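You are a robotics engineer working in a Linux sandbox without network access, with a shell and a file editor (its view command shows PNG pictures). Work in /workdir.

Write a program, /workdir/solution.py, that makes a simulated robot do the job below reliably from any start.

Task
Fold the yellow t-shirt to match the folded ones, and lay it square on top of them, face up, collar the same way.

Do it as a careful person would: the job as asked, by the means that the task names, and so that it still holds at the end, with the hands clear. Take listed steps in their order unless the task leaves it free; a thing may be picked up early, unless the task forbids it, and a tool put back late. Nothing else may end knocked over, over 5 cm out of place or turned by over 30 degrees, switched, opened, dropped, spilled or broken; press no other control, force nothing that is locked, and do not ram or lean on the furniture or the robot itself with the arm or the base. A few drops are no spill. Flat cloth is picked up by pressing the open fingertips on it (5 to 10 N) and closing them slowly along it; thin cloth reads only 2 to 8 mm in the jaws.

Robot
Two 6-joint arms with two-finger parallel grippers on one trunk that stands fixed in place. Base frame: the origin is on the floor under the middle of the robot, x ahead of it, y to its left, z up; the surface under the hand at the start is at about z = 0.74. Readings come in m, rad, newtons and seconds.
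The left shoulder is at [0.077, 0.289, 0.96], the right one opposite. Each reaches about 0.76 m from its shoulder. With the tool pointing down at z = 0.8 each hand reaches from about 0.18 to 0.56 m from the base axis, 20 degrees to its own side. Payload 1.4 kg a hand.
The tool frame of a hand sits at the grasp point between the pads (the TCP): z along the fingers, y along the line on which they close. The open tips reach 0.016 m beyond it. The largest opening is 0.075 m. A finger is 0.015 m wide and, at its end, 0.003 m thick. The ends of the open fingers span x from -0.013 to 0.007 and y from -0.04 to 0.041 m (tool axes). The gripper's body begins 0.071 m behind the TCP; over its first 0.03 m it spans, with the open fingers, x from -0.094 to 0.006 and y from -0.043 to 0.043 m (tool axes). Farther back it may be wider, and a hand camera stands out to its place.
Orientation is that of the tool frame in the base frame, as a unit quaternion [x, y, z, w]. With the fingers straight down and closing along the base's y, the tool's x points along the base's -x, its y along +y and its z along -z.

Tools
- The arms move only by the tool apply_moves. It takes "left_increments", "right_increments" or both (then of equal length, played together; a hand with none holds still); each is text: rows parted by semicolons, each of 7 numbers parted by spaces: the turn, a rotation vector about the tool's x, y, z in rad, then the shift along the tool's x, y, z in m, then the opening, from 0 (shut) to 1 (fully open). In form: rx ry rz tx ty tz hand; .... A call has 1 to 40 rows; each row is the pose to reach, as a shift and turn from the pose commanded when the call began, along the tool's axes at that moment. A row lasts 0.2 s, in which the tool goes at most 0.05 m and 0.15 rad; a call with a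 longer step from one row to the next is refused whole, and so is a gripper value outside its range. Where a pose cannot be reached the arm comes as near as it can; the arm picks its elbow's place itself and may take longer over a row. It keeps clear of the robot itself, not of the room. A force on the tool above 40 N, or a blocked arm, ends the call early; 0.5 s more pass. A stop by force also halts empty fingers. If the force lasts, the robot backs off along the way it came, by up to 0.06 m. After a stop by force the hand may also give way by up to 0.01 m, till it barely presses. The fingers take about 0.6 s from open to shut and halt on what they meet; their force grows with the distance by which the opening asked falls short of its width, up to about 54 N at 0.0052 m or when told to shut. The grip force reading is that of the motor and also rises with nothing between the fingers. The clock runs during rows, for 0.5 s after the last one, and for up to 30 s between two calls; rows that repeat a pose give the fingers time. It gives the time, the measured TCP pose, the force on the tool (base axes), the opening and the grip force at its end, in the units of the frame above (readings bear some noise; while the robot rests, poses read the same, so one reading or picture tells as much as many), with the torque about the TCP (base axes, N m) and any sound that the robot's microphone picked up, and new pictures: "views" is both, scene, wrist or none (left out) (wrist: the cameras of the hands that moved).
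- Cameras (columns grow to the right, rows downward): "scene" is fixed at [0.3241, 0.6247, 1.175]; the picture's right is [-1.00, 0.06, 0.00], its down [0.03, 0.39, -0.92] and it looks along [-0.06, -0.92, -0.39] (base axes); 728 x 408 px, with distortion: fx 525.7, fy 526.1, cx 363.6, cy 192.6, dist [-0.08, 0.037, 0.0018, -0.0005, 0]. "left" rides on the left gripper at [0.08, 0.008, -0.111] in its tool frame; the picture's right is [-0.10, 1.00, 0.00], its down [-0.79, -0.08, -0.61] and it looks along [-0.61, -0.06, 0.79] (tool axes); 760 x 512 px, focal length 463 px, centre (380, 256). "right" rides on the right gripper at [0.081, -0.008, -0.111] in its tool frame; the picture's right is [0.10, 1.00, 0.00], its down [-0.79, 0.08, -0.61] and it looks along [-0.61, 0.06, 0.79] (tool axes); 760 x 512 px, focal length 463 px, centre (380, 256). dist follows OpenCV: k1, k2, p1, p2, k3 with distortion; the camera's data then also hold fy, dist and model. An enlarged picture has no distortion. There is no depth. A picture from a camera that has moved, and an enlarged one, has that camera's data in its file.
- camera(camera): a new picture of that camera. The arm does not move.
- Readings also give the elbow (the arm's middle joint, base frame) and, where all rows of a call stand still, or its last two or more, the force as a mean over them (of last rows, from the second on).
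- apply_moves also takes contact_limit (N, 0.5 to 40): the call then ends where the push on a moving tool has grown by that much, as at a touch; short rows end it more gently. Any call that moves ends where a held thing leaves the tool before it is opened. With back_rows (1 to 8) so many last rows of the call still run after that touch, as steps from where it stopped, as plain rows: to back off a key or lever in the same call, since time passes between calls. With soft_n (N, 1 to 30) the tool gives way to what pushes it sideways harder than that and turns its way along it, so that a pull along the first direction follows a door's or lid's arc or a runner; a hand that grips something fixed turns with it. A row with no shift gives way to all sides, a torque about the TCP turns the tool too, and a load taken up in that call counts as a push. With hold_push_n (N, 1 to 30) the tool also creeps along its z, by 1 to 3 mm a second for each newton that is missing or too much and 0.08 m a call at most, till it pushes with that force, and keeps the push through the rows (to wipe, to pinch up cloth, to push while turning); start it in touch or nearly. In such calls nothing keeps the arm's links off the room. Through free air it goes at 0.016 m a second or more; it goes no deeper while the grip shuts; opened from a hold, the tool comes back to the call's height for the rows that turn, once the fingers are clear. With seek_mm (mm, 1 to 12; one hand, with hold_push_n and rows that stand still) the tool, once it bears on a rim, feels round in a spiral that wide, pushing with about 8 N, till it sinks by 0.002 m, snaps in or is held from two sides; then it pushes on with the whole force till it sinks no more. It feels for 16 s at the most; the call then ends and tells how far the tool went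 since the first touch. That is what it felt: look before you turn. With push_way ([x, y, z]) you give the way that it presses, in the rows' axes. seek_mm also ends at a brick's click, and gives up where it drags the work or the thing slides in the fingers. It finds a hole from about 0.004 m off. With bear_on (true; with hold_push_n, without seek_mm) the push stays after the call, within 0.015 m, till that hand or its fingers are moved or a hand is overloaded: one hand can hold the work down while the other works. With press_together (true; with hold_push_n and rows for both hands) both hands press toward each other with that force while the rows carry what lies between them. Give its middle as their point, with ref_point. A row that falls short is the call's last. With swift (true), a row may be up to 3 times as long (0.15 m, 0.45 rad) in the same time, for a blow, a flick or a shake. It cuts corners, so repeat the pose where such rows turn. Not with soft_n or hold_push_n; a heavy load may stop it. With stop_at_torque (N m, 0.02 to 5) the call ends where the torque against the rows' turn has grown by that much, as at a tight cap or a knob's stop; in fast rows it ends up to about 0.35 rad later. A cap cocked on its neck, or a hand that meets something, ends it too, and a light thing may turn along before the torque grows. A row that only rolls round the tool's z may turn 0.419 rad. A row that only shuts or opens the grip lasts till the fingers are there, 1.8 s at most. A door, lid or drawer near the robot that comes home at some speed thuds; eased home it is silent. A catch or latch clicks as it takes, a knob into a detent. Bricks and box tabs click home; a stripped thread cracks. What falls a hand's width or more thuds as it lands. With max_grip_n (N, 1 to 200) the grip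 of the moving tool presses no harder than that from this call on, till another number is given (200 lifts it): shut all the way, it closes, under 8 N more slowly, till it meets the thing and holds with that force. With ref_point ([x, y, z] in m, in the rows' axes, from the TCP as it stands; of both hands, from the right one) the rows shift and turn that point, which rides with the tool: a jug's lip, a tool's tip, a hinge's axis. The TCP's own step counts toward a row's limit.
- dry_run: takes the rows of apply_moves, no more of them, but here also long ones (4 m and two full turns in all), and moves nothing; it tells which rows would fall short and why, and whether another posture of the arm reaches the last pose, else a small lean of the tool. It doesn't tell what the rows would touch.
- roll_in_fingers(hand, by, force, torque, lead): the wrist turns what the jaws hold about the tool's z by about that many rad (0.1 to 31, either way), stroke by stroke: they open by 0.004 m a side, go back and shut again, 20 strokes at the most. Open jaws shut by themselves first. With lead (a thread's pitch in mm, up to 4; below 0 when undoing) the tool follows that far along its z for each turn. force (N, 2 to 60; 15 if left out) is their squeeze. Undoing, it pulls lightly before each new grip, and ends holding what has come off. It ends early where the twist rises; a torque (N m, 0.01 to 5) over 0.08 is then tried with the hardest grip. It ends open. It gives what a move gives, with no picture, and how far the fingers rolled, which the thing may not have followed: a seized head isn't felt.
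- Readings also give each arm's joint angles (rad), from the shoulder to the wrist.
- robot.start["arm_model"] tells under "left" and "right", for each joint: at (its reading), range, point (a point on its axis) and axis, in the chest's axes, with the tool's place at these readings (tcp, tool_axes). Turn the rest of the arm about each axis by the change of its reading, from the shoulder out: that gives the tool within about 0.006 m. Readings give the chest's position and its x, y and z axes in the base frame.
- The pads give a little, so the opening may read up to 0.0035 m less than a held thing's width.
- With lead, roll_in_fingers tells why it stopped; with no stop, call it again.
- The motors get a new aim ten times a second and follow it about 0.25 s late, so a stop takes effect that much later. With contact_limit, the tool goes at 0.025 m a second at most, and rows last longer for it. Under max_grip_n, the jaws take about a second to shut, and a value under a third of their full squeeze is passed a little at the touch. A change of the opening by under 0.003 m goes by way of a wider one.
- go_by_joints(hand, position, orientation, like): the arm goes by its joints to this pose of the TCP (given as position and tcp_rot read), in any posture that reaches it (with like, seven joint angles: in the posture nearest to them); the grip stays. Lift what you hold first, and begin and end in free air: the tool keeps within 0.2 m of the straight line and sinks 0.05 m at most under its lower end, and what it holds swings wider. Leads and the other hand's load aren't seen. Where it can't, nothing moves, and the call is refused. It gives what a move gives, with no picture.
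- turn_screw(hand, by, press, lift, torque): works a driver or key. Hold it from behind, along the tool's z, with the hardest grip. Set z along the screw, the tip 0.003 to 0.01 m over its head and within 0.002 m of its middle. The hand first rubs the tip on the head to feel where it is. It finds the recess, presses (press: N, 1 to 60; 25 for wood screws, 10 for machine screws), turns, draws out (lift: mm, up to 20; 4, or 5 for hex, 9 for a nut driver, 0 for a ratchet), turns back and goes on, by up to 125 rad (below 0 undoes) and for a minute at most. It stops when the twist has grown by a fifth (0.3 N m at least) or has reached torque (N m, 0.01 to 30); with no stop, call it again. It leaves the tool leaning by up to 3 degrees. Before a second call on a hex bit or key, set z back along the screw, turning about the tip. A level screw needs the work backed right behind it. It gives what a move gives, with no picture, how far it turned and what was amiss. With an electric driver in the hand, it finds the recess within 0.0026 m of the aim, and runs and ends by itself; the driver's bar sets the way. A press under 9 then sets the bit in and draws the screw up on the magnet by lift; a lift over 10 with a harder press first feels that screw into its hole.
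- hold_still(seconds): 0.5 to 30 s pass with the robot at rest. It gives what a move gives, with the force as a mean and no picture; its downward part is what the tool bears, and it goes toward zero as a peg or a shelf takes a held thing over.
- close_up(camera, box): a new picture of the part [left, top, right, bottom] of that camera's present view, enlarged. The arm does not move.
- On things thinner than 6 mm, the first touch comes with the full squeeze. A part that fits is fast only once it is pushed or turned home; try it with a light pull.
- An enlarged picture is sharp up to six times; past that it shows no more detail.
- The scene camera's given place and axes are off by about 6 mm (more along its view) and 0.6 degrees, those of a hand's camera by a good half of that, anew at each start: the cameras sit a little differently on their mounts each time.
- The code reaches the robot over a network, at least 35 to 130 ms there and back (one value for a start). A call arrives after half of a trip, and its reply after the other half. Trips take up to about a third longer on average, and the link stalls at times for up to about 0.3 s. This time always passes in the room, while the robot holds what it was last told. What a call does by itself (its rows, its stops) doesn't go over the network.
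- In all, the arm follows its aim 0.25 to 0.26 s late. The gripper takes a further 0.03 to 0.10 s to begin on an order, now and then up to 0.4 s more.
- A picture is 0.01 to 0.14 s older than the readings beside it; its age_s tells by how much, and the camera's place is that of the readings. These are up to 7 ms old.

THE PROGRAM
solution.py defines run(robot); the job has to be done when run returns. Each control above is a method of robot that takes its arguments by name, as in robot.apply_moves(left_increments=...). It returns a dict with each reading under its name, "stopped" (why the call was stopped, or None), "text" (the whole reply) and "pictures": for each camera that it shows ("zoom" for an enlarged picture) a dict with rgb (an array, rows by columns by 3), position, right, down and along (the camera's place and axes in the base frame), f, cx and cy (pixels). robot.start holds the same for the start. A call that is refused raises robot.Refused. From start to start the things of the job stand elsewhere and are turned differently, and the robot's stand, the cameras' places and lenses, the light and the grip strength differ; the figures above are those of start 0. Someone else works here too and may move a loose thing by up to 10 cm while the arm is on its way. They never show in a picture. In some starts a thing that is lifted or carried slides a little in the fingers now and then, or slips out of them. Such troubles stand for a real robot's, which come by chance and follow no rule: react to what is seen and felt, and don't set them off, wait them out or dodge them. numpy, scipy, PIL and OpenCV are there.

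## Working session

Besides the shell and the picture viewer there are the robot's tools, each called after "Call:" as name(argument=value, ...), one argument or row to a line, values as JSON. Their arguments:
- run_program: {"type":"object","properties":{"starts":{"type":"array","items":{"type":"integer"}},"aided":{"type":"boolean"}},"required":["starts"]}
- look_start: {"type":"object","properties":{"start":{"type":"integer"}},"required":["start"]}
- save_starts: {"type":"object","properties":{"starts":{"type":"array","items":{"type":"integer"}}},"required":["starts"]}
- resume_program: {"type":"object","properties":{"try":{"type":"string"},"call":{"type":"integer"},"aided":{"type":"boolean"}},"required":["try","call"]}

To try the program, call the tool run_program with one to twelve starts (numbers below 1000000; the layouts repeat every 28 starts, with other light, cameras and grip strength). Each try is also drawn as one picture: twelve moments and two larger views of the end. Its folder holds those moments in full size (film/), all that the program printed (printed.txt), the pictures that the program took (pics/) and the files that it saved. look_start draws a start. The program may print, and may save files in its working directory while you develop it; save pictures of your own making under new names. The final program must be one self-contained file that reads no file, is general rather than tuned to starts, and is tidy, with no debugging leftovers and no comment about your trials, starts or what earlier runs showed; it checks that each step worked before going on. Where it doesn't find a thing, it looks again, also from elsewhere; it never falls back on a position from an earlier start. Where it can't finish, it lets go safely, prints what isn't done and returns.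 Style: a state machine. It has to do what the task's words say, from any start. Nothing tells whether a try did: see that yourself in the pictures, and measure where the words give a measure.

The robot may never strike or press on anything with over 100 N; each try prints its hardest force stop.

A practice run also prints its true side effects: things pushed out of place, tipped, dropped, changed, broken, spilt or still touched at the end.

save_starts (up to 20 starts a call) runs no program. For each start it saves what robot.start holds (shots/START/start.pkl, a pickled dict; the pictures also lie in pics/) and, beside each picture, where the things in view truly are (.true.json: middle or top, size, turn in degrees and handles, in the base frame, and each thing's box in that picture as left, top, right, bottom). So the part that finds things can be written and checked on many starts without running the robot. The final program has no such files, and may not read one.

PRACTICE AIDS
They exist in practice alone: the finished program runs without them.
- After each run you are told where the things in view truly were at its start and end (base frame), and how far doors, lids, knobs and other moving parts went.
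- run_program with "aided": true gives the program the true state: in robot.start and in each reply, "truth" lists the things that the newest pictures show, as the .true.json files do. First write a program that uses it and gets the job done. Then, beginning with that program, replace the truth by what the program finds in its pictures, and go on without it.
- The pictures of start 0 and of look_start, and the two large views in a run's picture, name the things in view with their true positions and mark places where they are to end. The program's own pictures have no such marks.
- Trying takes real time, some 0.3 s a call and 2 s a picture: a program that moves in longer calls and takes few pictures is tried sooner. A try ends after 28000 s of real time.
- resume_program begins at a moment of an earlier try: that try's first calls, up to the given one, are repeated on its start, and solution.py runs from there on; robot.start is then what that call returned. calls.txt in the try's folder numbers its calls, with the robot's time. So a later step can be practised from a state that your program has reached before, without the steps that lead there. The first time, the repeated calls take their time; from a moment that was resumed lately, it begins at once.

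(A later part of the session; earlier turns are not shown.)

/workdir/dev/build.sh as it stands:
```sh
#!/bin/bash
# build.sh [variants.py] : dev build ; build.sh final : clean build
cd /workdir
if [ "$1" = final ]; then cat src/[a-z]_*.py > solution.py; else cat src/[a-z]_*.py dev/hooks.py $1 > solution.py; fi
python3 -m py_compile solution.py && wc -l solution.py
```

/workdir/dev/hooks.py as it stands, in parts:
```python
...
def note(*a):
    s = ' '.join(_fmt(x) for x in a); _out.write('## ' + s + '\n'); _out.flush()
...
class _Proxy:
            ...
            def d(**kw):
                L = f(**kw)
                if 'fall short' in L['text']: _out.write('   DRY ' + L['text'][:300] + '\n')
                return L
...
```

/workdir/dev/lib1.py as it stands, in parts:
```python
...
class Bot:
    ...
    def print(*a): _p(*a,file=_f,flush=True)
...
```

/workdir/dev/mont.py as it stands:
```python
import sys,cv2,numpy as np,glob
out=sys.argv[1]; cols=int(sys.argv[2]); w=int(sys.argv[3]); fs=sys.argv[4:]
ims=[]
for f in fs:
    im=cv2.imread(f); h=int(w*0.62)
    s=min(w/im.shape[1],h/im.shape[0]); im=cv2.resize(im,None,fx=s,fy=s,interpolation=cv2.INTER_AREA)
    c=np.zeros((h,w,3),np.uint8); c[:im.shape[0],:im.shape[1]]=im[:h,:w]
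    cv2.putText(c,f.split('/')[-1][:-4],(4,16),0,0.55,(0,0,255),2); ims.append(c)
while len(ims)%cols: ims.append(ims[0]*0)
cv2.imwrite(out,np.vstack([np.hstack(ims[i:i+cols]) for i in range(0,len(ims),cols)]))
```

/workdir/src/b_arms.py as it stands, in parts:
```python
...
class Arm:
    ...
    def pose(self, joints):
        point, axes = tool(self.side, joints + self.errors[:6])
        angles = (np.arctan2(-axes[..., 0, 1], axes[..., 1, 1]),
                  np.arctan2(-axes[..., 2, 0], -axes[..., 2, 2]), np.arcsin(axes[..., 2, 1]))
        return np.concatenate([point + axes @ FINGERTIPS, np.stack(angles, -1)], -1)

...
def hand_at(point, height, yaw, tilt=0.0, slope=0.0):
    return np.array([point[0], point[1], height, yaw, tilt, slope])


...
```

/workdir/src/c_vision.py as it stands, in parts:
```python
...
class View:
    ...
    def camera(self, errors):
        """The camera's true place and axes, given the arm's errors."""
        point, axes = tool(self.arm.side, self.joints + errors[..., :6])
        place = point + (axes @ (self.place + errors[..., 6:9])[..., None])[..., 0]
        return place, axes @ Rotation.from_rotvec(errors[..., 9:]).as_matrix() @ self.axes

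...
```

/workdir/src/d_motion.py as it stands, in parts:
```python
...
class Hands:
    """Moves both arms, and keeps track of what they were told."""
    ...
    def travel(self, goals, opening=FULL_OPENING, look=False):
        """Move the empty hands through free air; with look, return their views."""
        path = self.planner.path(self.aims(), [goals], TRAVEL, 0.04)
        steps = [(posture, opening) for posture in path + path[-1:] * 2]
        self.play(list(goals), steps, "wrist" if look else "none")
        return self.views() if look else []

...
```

Call:
run_program(
  starts=[1008,1009,1011,1012,1015,1018,1022,1023,1024,1025,1028,1032],
)

```text
start 1008: the program ran to its end; ended at 106 s after 52 calls; force stops 0; side effects: none; picture: runs/012_start1008/film.png
truly, at the start (base frame, m): yellow t-shirt middle [0.452, -0.015, 0.742]; folded teal t-shirt middle [0.319, 0.391, 0.771], turned -85.0 degrees; folded orange t-shirt middle [0.331, 0.399, 0.75], turned -88.0 degrees
truly, at the end (base frame, m): yellow t-shirt middle [0.308, 0.384, 0.799]; folded teal t-shirt middle [0.319, 0.391, 0.771], turned -85.0 degrees; folded orange t-shirt middle [0.331, 0.399, 0.75], turned -88.0 degrees

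start 1009: the program ran to its end; ended at 105 s after 52 calls; force stops 0; side effects: none; picture: runs/012_start1009/film.png
truly, at the start (base frame, m): yellow t-shirt middle [0.421, 0.025, 0.742]; folded teal t-shirt middle [0.306, 0.423, 0.771], turned -92.0 degrees; folded orange t-shirt middle [0.316, 0.424, 0.75], turned -95.0 degrees
truly, at the end (base frame, m): yellow t-shirt middle [0.319, 0.414, 0.798]; folded teal t-shirt middle [0.306, 0.423, 0.771], turned -92.0 degrees; folded orange t-shirt middle [0.316, 0.424, 0.75], turned -95.0 degrees

start 1011: the program ran to its end; ended at 104 s after 53 calls; force stops 0; side effects: none; picture: runs/012_start1011/film.png
truly, at the start (base frame, m): yellow t-shirt middle [0.428, 0.002, 0.742]; folded teal t-shirt middle [0.454, 0.387, 0.771], turned -79.0 degrees; folded orange t-shirt middle [0.464, 0.399, 0.75], turned -81.0 degrees
truly, at the end (base frame, m): yellow t-shirt middle [0.451, 0.396, 0.799]; folded teal t-shirt middle [0.454, 0.387, 0.771], turned -79.0 degrees; folded orange t-shirt middle [0.464, 0.399, 0.75], turned -81.0 degrees

start 1012: the program ran to its end; ended at 107 s after 52 calls; force stops 0; side effects: none; picture: runs/012_start1012/film.png
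truly, at the start (base frame, m): yellow t-shirt middle [0.46, -0.121, 0.742]; folded teal t-shirt middle [0.454, 0.327, 0.771], turned -87.0 degrees; folded orange t-shirt middle [0.464, 0.332, 0.75], turned -90.0 degrees
truly, at the end (base frame, m): yellow t-shirt middle [0.447, 0.331, 0.797]; folded teal t-shirt middle [0.454, 0.327, 0.771], turned -87.0 degrees; folded orange t-shirt middle [0.464, 0.332, 0.75], turned -90.0 degrees; door lever middle [0.772, 0.661, 1.021], turned to -0.0 degrees (shut 0.0, open 40.0)
truly, parts that move: door lever turns from 0 (shut) to 40 (open) degrees: -0 at the start, -0 to -0 on the way, -0 at the end

start 1015: the program ran to its end; ended at 108 s after 52 calls; force stops 0; side effects: none; picture: runs/012_start1015/film.png
truly, at the start (base frame, m): yellow t-shirt middle [0.444, 0.011, 0.742]; folded teal t-shirt middle [0.343, 0.402, 0.771], turned -107.0 degrees; folded orange t-shirt middle [0.353, 0.404, 0.75], turned -110.0 degrees
truly, at the end (base frame, m): yellow t-shirt middle [0.351, 0.398, 0.8]; folded teal t-shirt middle [0.343, 0.402, 0.771], turned -107.0 degrees; folded orange t-shirt middle [0.353, 0.404, 0.75], turned -110.0 degrees

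start 1018: the program ran to its end; ended at 107 s after 52 calls; force stops 0; side effects: none; picture: runs/012_start1018/film.png
truly, at the start (base frame, m): yellow t-shirt middle [0.451, 0.027, 0.742]; folded teal t-shirt middle [0.291, 0.37, 0.771], turned -76.0 degrees; folded orange t-shirt middle [0.301, 0.382, 0.75], turned -79.0 degrees
truly, at the end (base frame, m): yellow t-shirt middle [0.304, 0.386, 0.794]; folded teal t-shirt middle [0.291, 0.37, 0.771], turned -76.0 degrees; folded orange t-shirt middle [0.301, 0.382, 0.75], turned -79.0 degrees

start 1022: the program ran to its end; ended at 103 s after 52 calls; force stops 0; side effects: none; picture: runs/012_start1022/film.png
truly, at the start (base frame, m): yellow t-shirt middle [0.476, -0.121, 0.742]; folded teal t-shirt middle [0.349, 0.253, 0.771], turned -83.0 degrees; folded orange t-shirt middle [0.36, 0.262, 0.75], turned -86.0 degrees
truly, at the end (base frame, m): yellow t-shirt middle [0.34, 0.254, 0.798]; folded teal t-shirt middle [0.349, 0.253, 0.771], turned -83.0 degrees; folded orange t-shirt middle [0.36, 0.262, 0.75], turned -86.0 degrees

start 1023: the program ran to its end; ended at 105 s after 52 calls; force stops 0; side effects: none; picture: runs/012_start1023/film.png
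truly, at the start (base frame, m): yellow t-shirt middle [0.41, 0.037, 0.742]; folded teal t-shirt middle [0.33, 0.395, 0.771], turned -67.0 degrees; folded orange t-shirt middle [0.338, 0.402, 0.75], turned -70.0 degrees
truly, at the end (base frame, m): yellow t-shirt middle [0.331, 0.394, 0.798]; folded teal t-shirt middle [0.33, 0.395, 0.771], turned -67.0 degrees; folded orange t-shirt middle [0.338, 0.402, 0.75], turned -70.0 degrees

start 1024: the program ran to its end; ended at 109 s after 53 calls; force stops 0; side effects: none; picture: runs/012_start1024/film.png
truly, at the start (base frame, m): yellow t-shirt middle [0.446, 0.035, 0.742]; folded teal t-shirt middle [0.284, 0.432, 0.771], turned -88.0 degrees; folded orange t-shirt middle [0.294, 0.437, 0.75], turned -90.0 degrees
truly, at the end (base frame, m): yellow t-shirt middle [0.275, 0.428, 0.796]; folded teal t-shirt middle [0.284, 0.432, 0.771], turned -88.0 degrees; folded orange t-shirt middle [0.294, 0.437, 0.75], turned -90.0 degrees

start 1025: the program ran to its end; ended at 103 s after 52 calls; force stops 0; side effects: none; picture: runs/012_start1025/film.png
truly, at the start (base frame, m): yellow t-shirt middle [0.433, 0.01, 0.742]; folded teal t-shirt middle [0.456, 0.415, 0.771], turned -98.0 degrees; folded orange t-shirt middle [0.466, 0.412, 0.75], turned -101.0 degrees
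truly, at the end (base frame, m): yellow t-shirt middle [0.458, 0.414, 0.8]; folded teal t-shirt middle [0.456, 0.415, 0.771], turned -98.0 degrees; folded orange t-shirt middle [0.466, 0.412, 0.75], turned -101.0 degrees

start 1028: the program ran to its end; ended at 105 s after 52 calls; force stops 0; side effects: none; picture: runs/012_start1028/film.png
truly, at the start (base frame, m): yellow t-shirt middle [0.44, -0.018, 0.742]; folded teal t-shirt middle [0.425, 0.396, 0.771], turned -69.0 degrees; folded orange t-shirt middle [0.433, 0.405, 0.75], turned -72.0 degrees
truly, at the end (base frame, m): yellow t-shirt middle [0.409, 0.394, 0.797]; folded teal t-shirt middle [0.425, 0.396, 0.771], turned -69.0 degrees; folded orange t-shirt middle [0.433, 0.405, 0.75], turned -72.0 degrees

start 1032: the program ran to its end; ended at 103 s after 52 calls; force stops 0; side effects: none; picture: runs/012_start1032/film.png
truly, at the start (base frame, m): yellow t-shirt middle [0.488, -0.08, 0.742]; folded teal t-shirt middle [0.478, 0.343, 0.771], turned -89.0 degrees; folded orange t-shirt middle [0.488, 0.347, 0.75], turned -91.0 degrees
truly, at the end (base frame, m): yellow t-shirt middle [0.464, 0.342, 0.798]; folded teal t-shirt middle [0.478, 0.343, 0.771], turned -89.0 degrees; folded orange t-shirt middle [0.488, 0.347, 0.75], turned -91.0 degrees
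```

```bash
cd /workdir; cp solution.py old/solution_012.py; grep -hE "DRY|TEXT|## final" runs/012_*/out.txt | cut -c1-220; python3 dev/tv.py 012; python3 -c "
import cv2,numpy as np
a,b=cv2.imread('dev/m.png'),cv2.imread('dev/m2.png'); cv2.imwrite('dev/m.png',np.vstack([a,b]))"
```

```text
## final Patch(0.002 -0.010 -2.9deg L0.206 W0.173) 0.0051 1.0000 0.0362
## final Patch(0.031 -0.006 -9.0deg L0.187 W0.181) 0.0210 1.0000 0.0326
## final Patch(0.012 0.007 5.2deg L0.203 W0.169) 0.0054 1.0000 0.0351
## final Patch(0.005 0.007 -0.4deg L0.211 W0.170) 0.0048 1.0000 0.0364
## final Patch(0.023 -0.005 3.5deg L0.210 W0.163) 0.0066 1.0000 0.0342
## final Patch(0.020 0.015 -2.6deg L0.205 W0.200) 0.0118 1.0000 0.0402
## final Patch(0.006 0.001 4.4deg L0.216 W0.176) 0.0051 1.0000 0.0385
## final Patch(0.017 -0.003 9.6deg L0.208 W0.192) 0.0115 1.0000 0.0407
## final Patch(0.004 -0.003 -0.4deg L0.217 W0.172) 0.0059 0.9450 0.0376
## final Patch(0.012 -0.002 -2.9deg L0.191 W0.170) 0.0078 1.0000 0.0327
## final Patch(0.001 0.002 3.4deg L0.203 W0.183) 0.0062 1.0000 0.0379
## final Patch(0.008 -0.003 -5.1deg L0.205 W0.160) 0.0071 1.0000 0.0331
```

View /workdir/dev/m.png

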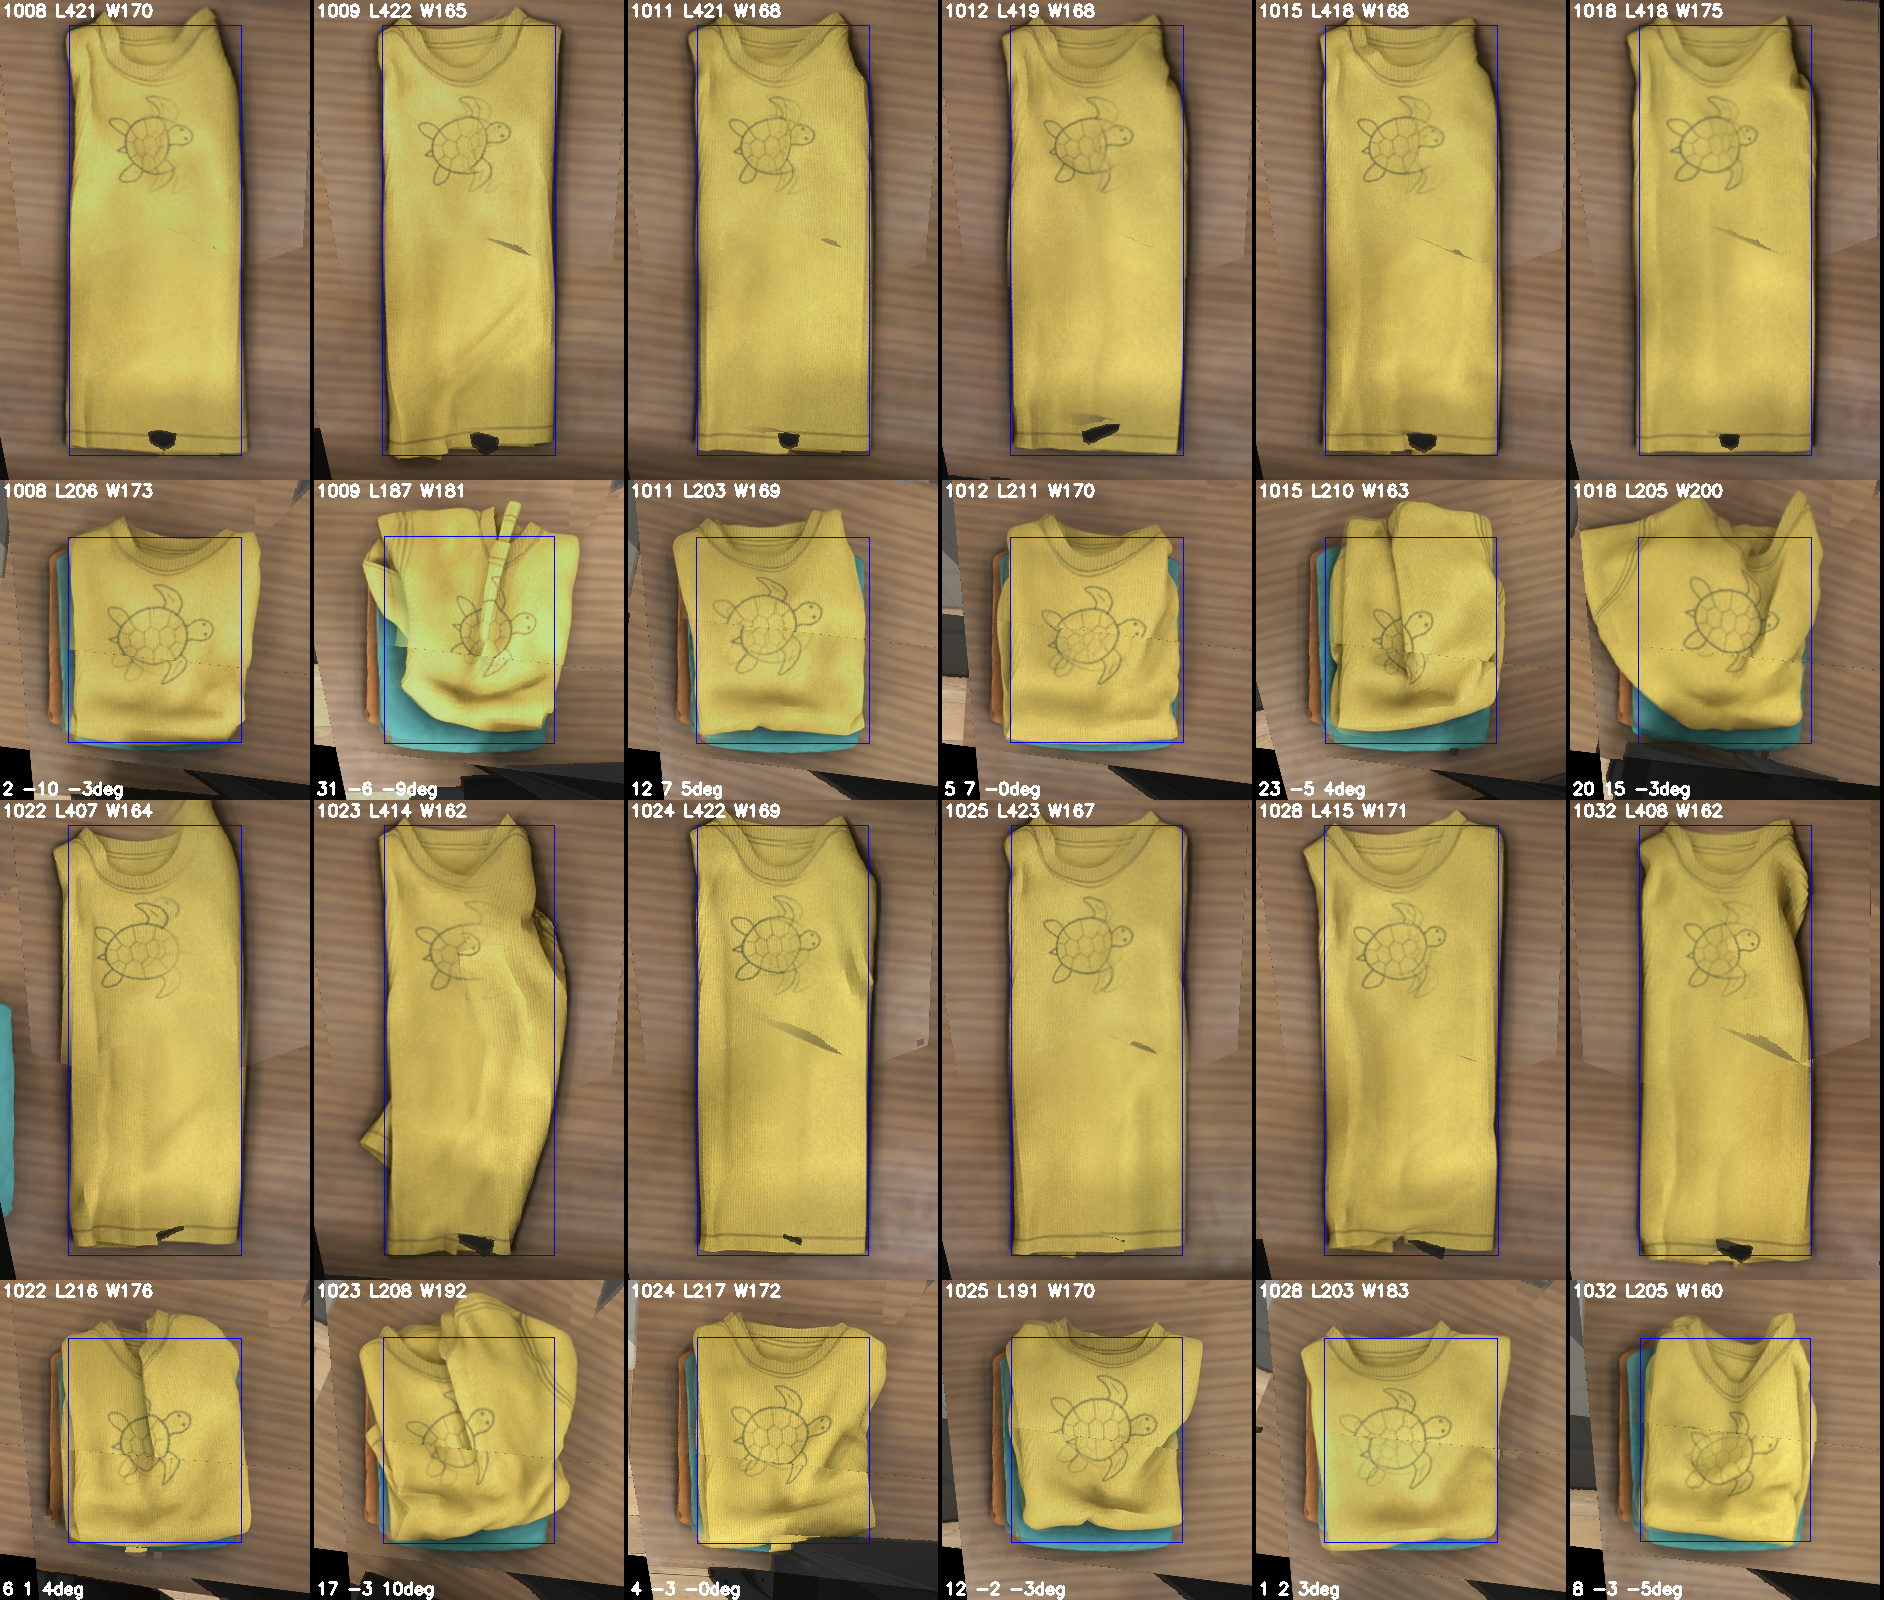

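```bash
cd /workdir; for d in runs/012_*; do echo == $d; grep -vE "truth" $d/out.txt | grep -A1 -E "lay_on_stack/(pinch|carry)" | grep tip | tail -2 | cut -c1-150; grep "## measure" $d/out.txt; done; for s in 1023 1032 1025; do grep -A2 -E "fold_sides/(pinch|carry)" runs/012_start$s/out.txt; done
```

```text
== runs/012_start1008
   l tip [0.43  0.039 0.742] ang [-88.   0.   1.] F [-1.   2.2  8.4] w 0.0063 gf 19
   l tip [0.24  0.384 0.799] ang [-84.   0.  -3.] F [ 6.4 -1.7  0. ] w 0.0051 gf 54
## measure Patch(0.428 0.043 2.2deg L0.421 W0.170) 0.0049 0.9459 0.0717
== runs/012_start1009
   l tip [0.393 0.041 0.737] ang [-87.   1.  -0.] F [-2.1  3.9  6.5] w 0.0065 gf 25
   l tip [0.218 0.427 0.801] ang [-88.  -3.  -7.] F [ 0.8 -1.2  1.9] w 0.0060 gf 24
## measure Patch(0.396 0.044 2.6deg L0.422 W0.165) 0.0050 0.9646 0.0704
== runs/012_start1011
   l tip [0.386 0.381 0.807] ang [-78.  -1.  -6.] F [ 6.9  2.5 -1.3] w 0.0059 gf 21
   l tip [0.373 0.377 0.794] ang [-78.  -1.  -5.] F [ 6.7  1.3 -0.4] w 0.0059 gf 21
## measure Patch(0.404 0.037 5.5deg L0.421 W0.168) 0.0031 0.9783 0.0710
== runs/012_start1012
   l tip [0.419 0.018 0.74 ] ang [-85.   1.   0.] F [-2.4  1.3 10. ] w 0.0045 gf 60
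   l tip [0.368 0.329 0.793] ang [-86.  -1.  -4.] F [ 6.5  2.  -1.5] w 0.0044 gf 59
## measure Patch(0.422 0.020 4.6deg L0.419 W0.168) 0.0035 1.0000 0.0708
== runs/012_start1015
   l tip [0.419 0.038 0.738] ang [-84.   0.   0.] F [-7.7  6.7  8.3] w 0.0068 gf 10
   l tip [0.259 0.421 0.794] ang [-99.  -9.  -8.] F [ 5.1 -1.5 -1.4] w 0.0065 gf 7
## measure Patch(0.421 0.040 6.1deg L0.418 W0.168) 0.0044 0.9742 0.0707
== runs/012_start1018
   l tip [0.43  0.033 0.738] ang [-84.   1.   0.] F [ 1.3 -0.9  8.6] w 0.0035 gf 42
   l tip [0.217 0.356 0.796] ang [-73.  -2. -16.] F [-3.9  0.2  0.4] w 0.0035 gf 42
## measure Patch(0.429 0.039 5.3deg L0.418 W0.175) 0.0028 0.9771 0.0738
== runs/012_start1022
   l tip [0.436 0.011 0.742] ang [-86.   1.  -0.] F [-3.8  4.5 11.3] w 0.0068 gf 14
   l tip [0.269 0.238 0.798] ang [-85.  -2.  -3.] F [ 4.6  0.1 -1.5] w 0.0040 gf 51
## measure Patch(0.434 0.011 3.2deg L0.407 W0.164) 0.0042 0.9556 0.0670
== runs/012_start1023
   l tip [0.392 0.039 0.743] ang [-86.  -1.   0.] F [-3.7  3.8 10.3] w 0.0074 gf 52
   l tip [0.256 0.37  0.798] ang [-67.  -1.  -2.] F [ 4.4  2.6 -0.2] w 0.0070 gf 52
## measure Patch(0.395 0.040 3.6deg L0.414 W0.162) 0.0140 0.9673 0.0669
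== runs/012_start1024
   l tip [0.228 0.427 0.806] ang [-87.   2. -14.] F [-4.2 -0.1 -0.5] w 0.0049 gf 50
   l tip [0.222 0.429 0.795] ang [-87.   2. -31.] F [-2.5  0.3  2.6] w 0.0049 gf 50
## measure Patch(0.430 0.041 3.3deg L0.422 W0.169) 0.0039 1.0000 0.0722
== runs/012_start1025
   l tip [0.406 0.039 0.74 ] ang [-91.   1.  -0.] F [ 1.3 -2.4 10.8] w 0.0087 gf 7
   l tip [0.372 0.427 0.794] ang [-96.   1.  -5.] F [ 6.8  0.8 -0.6] w 0.0037 gf 40
## measure Patch(0.413 0.042 -1.6deg L0.423 W0.167) 0.0046 1.0000 0.0713
== runs/012_start1028
   l tip [0.422 0.044 0.747] ang [-89.  -0.   0.] F [-6.5  5.9 11.6] w 0.0043 gf 40
   l tip [0.361 0.363 0.795] ang [-71.  -1.  -4.] F [ 6.   2.3 -0.3] w 0.0045 gf 40
## measure Patch(0.421 0.046 1.2deg L0.415 W0.171) 0.0042 0.9764 0.0723
== runs/012_start1032
   l tip [0.476 0.036 0.743] ang [-89.   1.   3.] F [ 1.4 -1.   9.2] w 0.0059 gf 31
   l tip [0.385 0.344 0.796] ang [-89.  -0.  -5.] F [ 6.6  0.  -0.4] w 0.0055 gf 50
## measure Patch(0.461 0.043 0.8deg L0.408 W0.162) 0.0074 0.9791 0.0670
[9 fold_sides/pinch] t=31.3 real=2 
   l tip [0.55  0.131 0.77 ] ang [ 4. 28. -0.] F [0.3 0.7 1.6] w 0.0349 gf 0
   r tip [0.199 0.101 0.771] ang [  4. -14.   0.] F [-0.1 -1.3  2.2] w 0.0347 gf 0
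[10 fold_sides/pinch] t=34.6 real=93 
   l tip [0.551 0.128 0.742] ang [14. 31.  0.] F [-5.8  3.2 10.6] w 0.0036 gf 14
   r tip [0.197 0.105 0.746] ang [ 11. -26.   1.] F [ 2.4  2.9 11.7] w 0.0026 gf 12
[11 fold_sides/carry] t=45.8 real=192 
   l tip [0.544 0.123 0.747] ang [ 7. 20.  5.] F [ 6.2 -5.   0.5] w 0.0036 gf 13
   r tip [0.201 0.107 0.758] ang [  4. -20.   3.] F [-6.8 -9.1  2.3] w 0.0026 gf 11
[9 fold_sides/pinch] t=32.0 real=1 
   l tip [ 0.622 -0.003  0.774] ang [-8. 37. -2.] F [-1.1  1.7  2.1] w 0.0348 gf 0
   r tip [ 0.268 -0.001  0.771] ang [-4. -7.  1.] F [ 0.6 -1.   1.7] w 0.0351 gf 0
[10 fold_sides/pinch] t=35.3 real=96 
   l tip [ 0.627 -0.003  0.743] ang [-5. 38.  1.] F [-12.3   8.   11. ] w 0.0031 gf 50
   r tip [ 0.27  -0.004  0.741] ang [-2. -2.  0.] F [ 4.7  2.  12.3] w 0.0033 gf 40
[11 fold_sides/carry] t=45.6 real=202 
   l tip [0.618 0.117 0.748] ang [ 1. 26. -2.] F [11.5 -5.5 -0.9] w 0.0031 gf 50
   r tip [0.268 0.11  0.758] ang [ -1. -12.   9.] F [-5.6 -9.4  0.7] w 0.0032 gf 40
[9 fold_sides/pinch] t=31.5 real=2 
   l tip [0.581 0.098 0.773] ang [-0. 29. -1.] F [ 1.5 -0.2  1.8] w 0.0353 gf 0
   r tip [0.224 0.086 0.764] ang [ -0. -14.  -0.] F [-6.2 -9.4 -0.1] w 0.0352 gf 0
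[10 fold_sides/pinch] t=34.4 real=69 
   l tip [0.583 0.095 0.743] ang [ 1. 30.  0.] F [-3.   0.9  9.9] w 0.0038 gf 13
   r tip [0.231 0.098 0.741] ang [  0. -14.   0.] F [-4.4 -6.3  9. ] w 0.0030 gf 50
[11 fold_sides/carry] t=45.1 real=204 
   l tip [0.572 0.117 0.748] ang [ 1. 23.  1.] F [10.6 -4.7 -1.2] w 0.0036 gf 12
   r tip [0.229 0.112 0.756] ang [  1. -12.   6.] F [-4.4 -8.   1.5] w 0.0031 gf 50
```

```bash
cd /workdir; python3 -c "import mujoco" 2>&1 | tail -1; which gcc g++ cc clang; python3 -c "import numba" 2>&1 | tail -1; cat > dev/v2.py <<'E'
def _run(robot):
    h=Hands(robot)
    h.travel({"right":hand_at((0.36,-0.16),0.95,1.57,0.9),"left":hand_at((0.36,0.1),0.95,0)})
    for k,(yaw,op,tilt,sl) in enumerate([(0,0.075,0,0),(0,0.0,0,0),(-0.8,0.0,0,0),(-1.57,0.0,0,0),(-1.57,0.075,0,0),(-1.57,0.0,-0.8,0),(-1.57,0.075,-0.8,0),(1.0,0.0,-0.8,0)]):
        h.travel({"left":hand_at((0.36,0.06),0.97,yaw,tilt,sl)},op)
        note(h.pose("left"))
        im=robot.camera(camera="right")["pictures"]["right"]["rgb"]
        cv2.imwrite("f%d.png"%k,(255*(im[::-1,::-1,::-1]/255.)**0.6).astype(np.uint8))
E
dev/build.sh dev/v2.py
```

```text
ModuleNotFoundError: No module named 'numba'
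703 solution.pywhich: no gcc in (/usr/local/sbin:/usr/local/bin:/usr/sbin:/usr/bin:/sbin:/bin)
which: no g++ in (/usr/local/sbin:/usr/local/bin:/usr/sbin:/usr/bin:/sbin:/bin)
which: no cc in (/usr/local/sbin:/usr/local/bin:/usr/sbin:/usr/bin:/sbin:/bin)
which: no clang in (/usr/local/sbin:/usr/local/bin:/usr/sbin:/usr/bin:/sbin:/bin)
```

Call:
run_program(
  starts=[0],
  aided=true,
)

```text
start 0: the program ran to its end; ended at 29 s after 26 calls; force stops 0; side effects: none; picture: runs/013_start0/film.png
truly, at the start (base frame, m): yellow t-shirt middle [0.452, -0.015, 0.742]; folded teal t-shirt middle [0.319, 0.391, 0.771], turned -85.0 degrees; folded orange t-shirt middle [0.331, 0.399, 0.75], turned -88.0 degrees
truly, at the end (base frame, m): yellow t-shirt middle [0.452, -0.015, 0.742]; folded teal t-shirt middle [0.319, 0.391, 0.771], turned -85.0 degrees; folded orange t-shirt middle [0.331, 0.399, 0.75], turned -88.0 degrees
```

```bash
cd /workdir; python3 -c "import mujoco; print(mujoco.__version__)" 2>&1 | tail -2; cat runs/013_start0/out.txt | grep "##"; python3 dev/mont.py dev/m.png 3 600 runs/013_start0/f?.png
```

```text
3.10.0
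## [ 0.36   0.063  0.972 -0.008  0.065 -0.044]
## [ 0.36   0.064  0.972 -0.008  0.064 -0.041]
## [ 0.36   0.062  0.972 -0.772  0.09   0.011]
## [ 0.364  0.056  0.968 -1.538  0.043  0.047]
## [ 0.365  0.057  0.967 -1.552  0.041  0.047]
## [ 0.362  0.058  0.976 -1.662 -0.295  0.341]
## [ 0.361  0.059  0.974 -1.665 -0.307  0.34 ]
## [ 0.357  0.06   0.972  0.983 -0.765 -0.052]
```

View /workdir/dev/m.png

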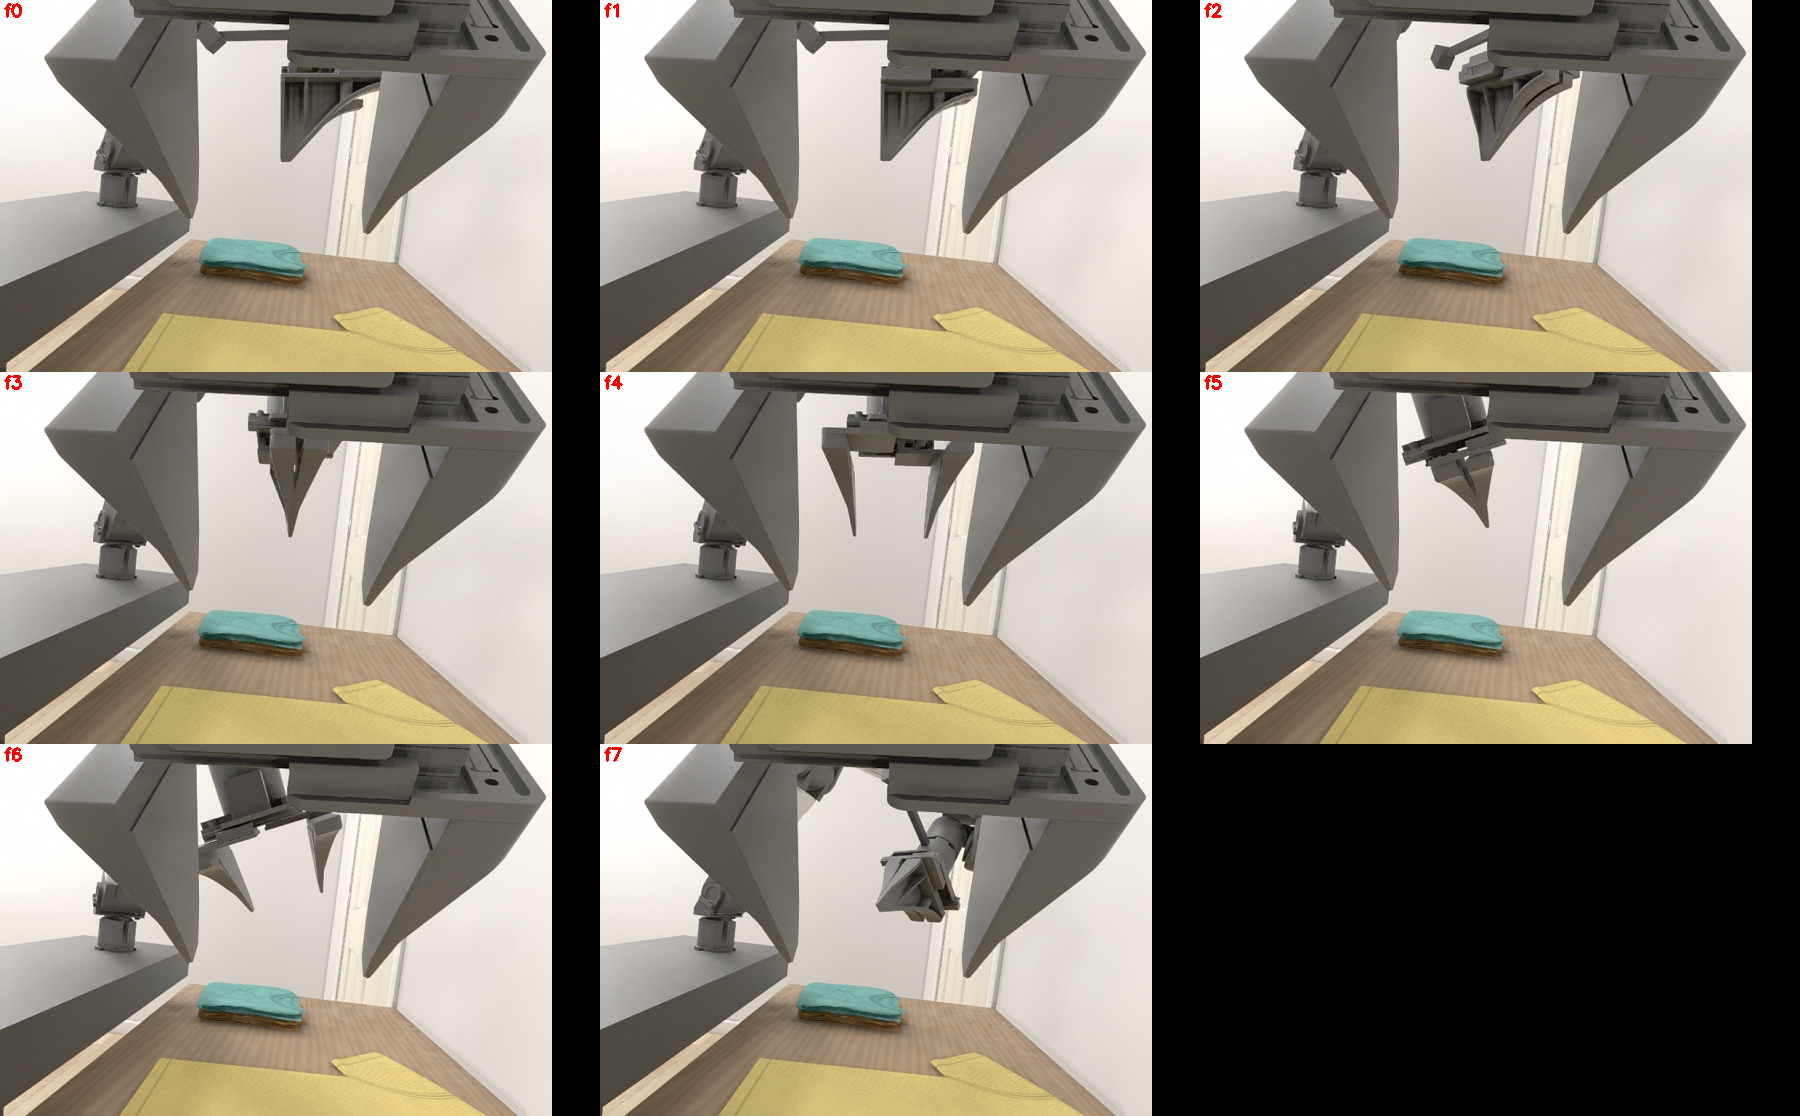

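```bash
cd /workdir; ls; ls src dev old runs | head -150; wc -l src/*.py; cat src/e_job.py
```

```text
__pycache__
dev
old
pics
runs
shots
solution.py
src
start0
dev:
ab.py
build.sh
clr.py
e1.py
e2.py
e3.py
e4.py
fake.py
fake2.py
feas.py
feas.txt
fitcol.py
fitcol2.py
fitcol3.py
geo.py
hooks.py
kin.py
lib0.py
lib1.py
m.png
m2.png
mont.py
ov.py
ov0.png
ov1.png
ov2.png
ov3.png
ov4.png
ov5.png
t1.py
t2.py
t3.py
t4.py
t5.py
t6.py
truth.pkl
tv.py
v1.py
v2.py

old:
solution_012.py
src_011

runs:
002_start1
004_start0
005_start0
005_start27
005_start9
006_start0
006_start112
006_start140
006_start28
006_start56
006_start84
007_start0
007_start112
007_start140
007_start168
007_start196
007_start28
007_start56
007_start84
008_start0
008_start1
008_start10
008_start14
008_start16
008_start2
008_start24
008_start27
008_start3
008_start4
008_start7
008_start9
009_start0
009_start1
009_start2
009_start3
009_start4
009_start6
010_start103
010_start131
010_start159
010_start187
010_start19
010_start215
010_start243
010_start271
010_start299
010_start327
010_start47
010_start75
011_start109
011_start137
011_start165
011_start193
011_start221
011_start249
011_start25
011_start277
011_start305
011_start333
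011_start53
011_start81
012_start1008
012_start1009
012_start1011
012_start1012
012_start1015
012_start1018
012_start1022
012_start1023
012_start1024
012_start1025
012_start1028
012_start1032
013_start0

src:
a_geometry.py
b_arms.py
c_vision.py
d_motion.py
e_job.py
   88 src/a_geometry.py
  152 src/b_arms.py
  140 src/c_vision.py
  144 src/d_motion.py
  111 src/e_job.py
  635 total
# ---------------------------------------------------------------- the job

QUARTER = np.pi / 2
PARKED = hand_at((0.33, -0.2), 0.94, 0.6)

# Where the hands look at the flat shirt from: along, across, height, yaw, tilt (left hand).
SURVEY_POSES = ((0.02, 0.12, 0.94, 0.0, 0.0), (0.11, 0.25, 0.92, -1.2, 0.0),
                (0.23, 0.15, 0.87, -0.35, 0.35), (0.10, 0.15, 0.92, 0.45, 0.0))
# Where the left hand looks at the stack from: along, across, yaw.
STACK_POSES = ((-0.09, 0.0, 0.0), (0.02, 0.0, 0.0), (-0.03, 0.1, -1.4))

P = dict(side_v=0.08, side_far=0.38, side_near=0.025, side_w=0.035, top_far=-0.005, top_near=0.018,
         half_u=0.205, half_w=0.075, lay_end=0.03, lay_z=0.015, lay_far=0.25, lay_slope=0.0, open_w=0.04)


class Job:
    """The states; each one returns the next."""

    def __init__(self, robot):
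        self.hands = Hands(robot)
        self.shirt = self.strip = self.packet = self.stack = None

    def survey(self):
        hands = self.hands
        views = hands.views()
        rough = Patch(*(Footprint(views, YELLOW, TABLE).middle - (0.24, 0)), 0.05)
        rough = calibrate(hands.arms, views, rough)
        for along, across, height, yaw, tilt in SURVEY_POSES:
            views += hands.travel({name: hand_at(rough.at(along, side * across), height,
                                                 rough.heading + side * yaw, tilt)
                                   for name, side in SIDES.items()}, look=True)
        self.shirt = calibrate(hands.arms, views, rough)
        hands.planner.wall = self.shirt.at(0.46)[0]
        note("shirt", self.shirt, *[np.r_[np.degrees(a.errors[:6]), a.errors[6:9] * 1000].round(1) for a in hands.arms.values()])
        self.find_stack(Patch(*Footprint(views, TEAL, STACK_TOP).middle, 0.0))
        return self.fold_sides

    def stack_views(self, patch):
        return [view for along, across, yaw in STACK_POSES for view in self.hands.travel(
            {"left": hand_at(patch.at(along, across), 0.97, patch.heading + yaw)}, look=True)]

    def find_stack(self, patch):
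        for _ in range(3):
            plan = Footprint(self.stack_views(patch), TEAL, STACK_TOP - 0.008)
            last, (patch, gap) = patch, plan.rectangle(patch.heading)
            note("stack", patch, gap, plan.whole, plan.area)
            if plan.whole > 0.85:
                self.stack = self.hands.planner.stack = patch
                return
        raise Mishap("the stack is not in full view")

    def measure(self, patch):
        views = []
        for along in (-0.3 * patch.length, 0.3 * patch.length):
            views += self.hands.travel({name: hand_at(patch.at(along, side * 0.15), 0.94,
                                                      patch.heading - side * 1.3)
                                        for name, side in SIDES.items()}, look=True)
        plan = Footprint(views, YELLOW, TABLE + 0.008)
        patch, gap = plan.rectangle(patch.heading)
        note("measure", patch, gap, plan.whole, plan.area)
        return patch

    def fold_sides(self):
        hands, shirt = self.hands, self.shirt
        grips = {"left": (P["side_far"], 0.5, P["top_far"]), "right": (P["side_near"], -0.25, P["top_near"])}

        def line(across, height, skew=0):
            return {name: hand_at(shirt.at(along, across + skew * top), TABLE + height, shirt.heading, tilt)
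                    for name, (along, tilt, top) in grips.items()}

        middle = np.clip(0.04 - shirt.at(0.22)[1], 0.0, 0.14)
        end = middle + 0.08
        start = P["side_v"]
        hands.travel(line(start, 0.10), P["side_w"], look=True)
        held = hands.pinch(line(start, 0), P["side_w"], 0.005)
        hands.carry(held, [line(start, 0.16), line(end, 0.35, 1), line(end - 0.18, 0.17, 1),
                           line(end - 0.08, 0.09), line(end - 0.02, 0.03), line(end, 0.012)])
        hands.let_go(list(grips), P["side_w"])
        self.strip = self.measure(Patch(*shirt.at(0.22, middle), shirt.heading, 0.43, 0.19))
        return self.lay_on_stack

    def lay_on_stack(self):
        hands, strip = self.hands, self.strip
        hands.travel({"right": PARKED})
        self.find_stack(self.stack)
        stack = self.stack
        fold = P["half_u"] - strip.length / 2

        def line(patch, along, height, slope=0.0):
            return {"left": hand_at(patch.at(along), height, patch.heading - QUARTER, 0, slope)}

        hands.travel(line(strip, fold, TABLE + 0.10), P["half_w"], look=True)
        held = hands.pinch(line(strip, fold, TABLE), P["half_w"], 0.015)
        end = -stack.length / 2 + P["lay_end"]
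        hands.carry(held, [line(strip, fold, TABLE + 0.12), line(strip, fold + 0.03, STACK_TOP + 0.24), line(stack, end + P["lay_far"], STACK_TOP + 0.24),
                           line(stack, end + 0.035, STACK_TOP + 0.045, P["lay_slope"]), line(stack, end, STACK_TOP + P["lay_z"], P["lay_slope"])])
        hands.let_go(["left"], P["open_w"])
        return self.check

    def check(self):
        stack = self.stack
        plan = Footprint(self.stack_views(stack), YELLOW, STACK_TOP + 0.012)
        patch, gap = plan.rectangle(stack.heading)
        note("final", Patch(*stack.local(patch.at(0)), patch.heading - stack.heading, patch.length, patch.width), gap, plan.whole, plan.area)
        return None


def run(robot):
    state = Job(robot).survey
    while state:
        state = state()
```

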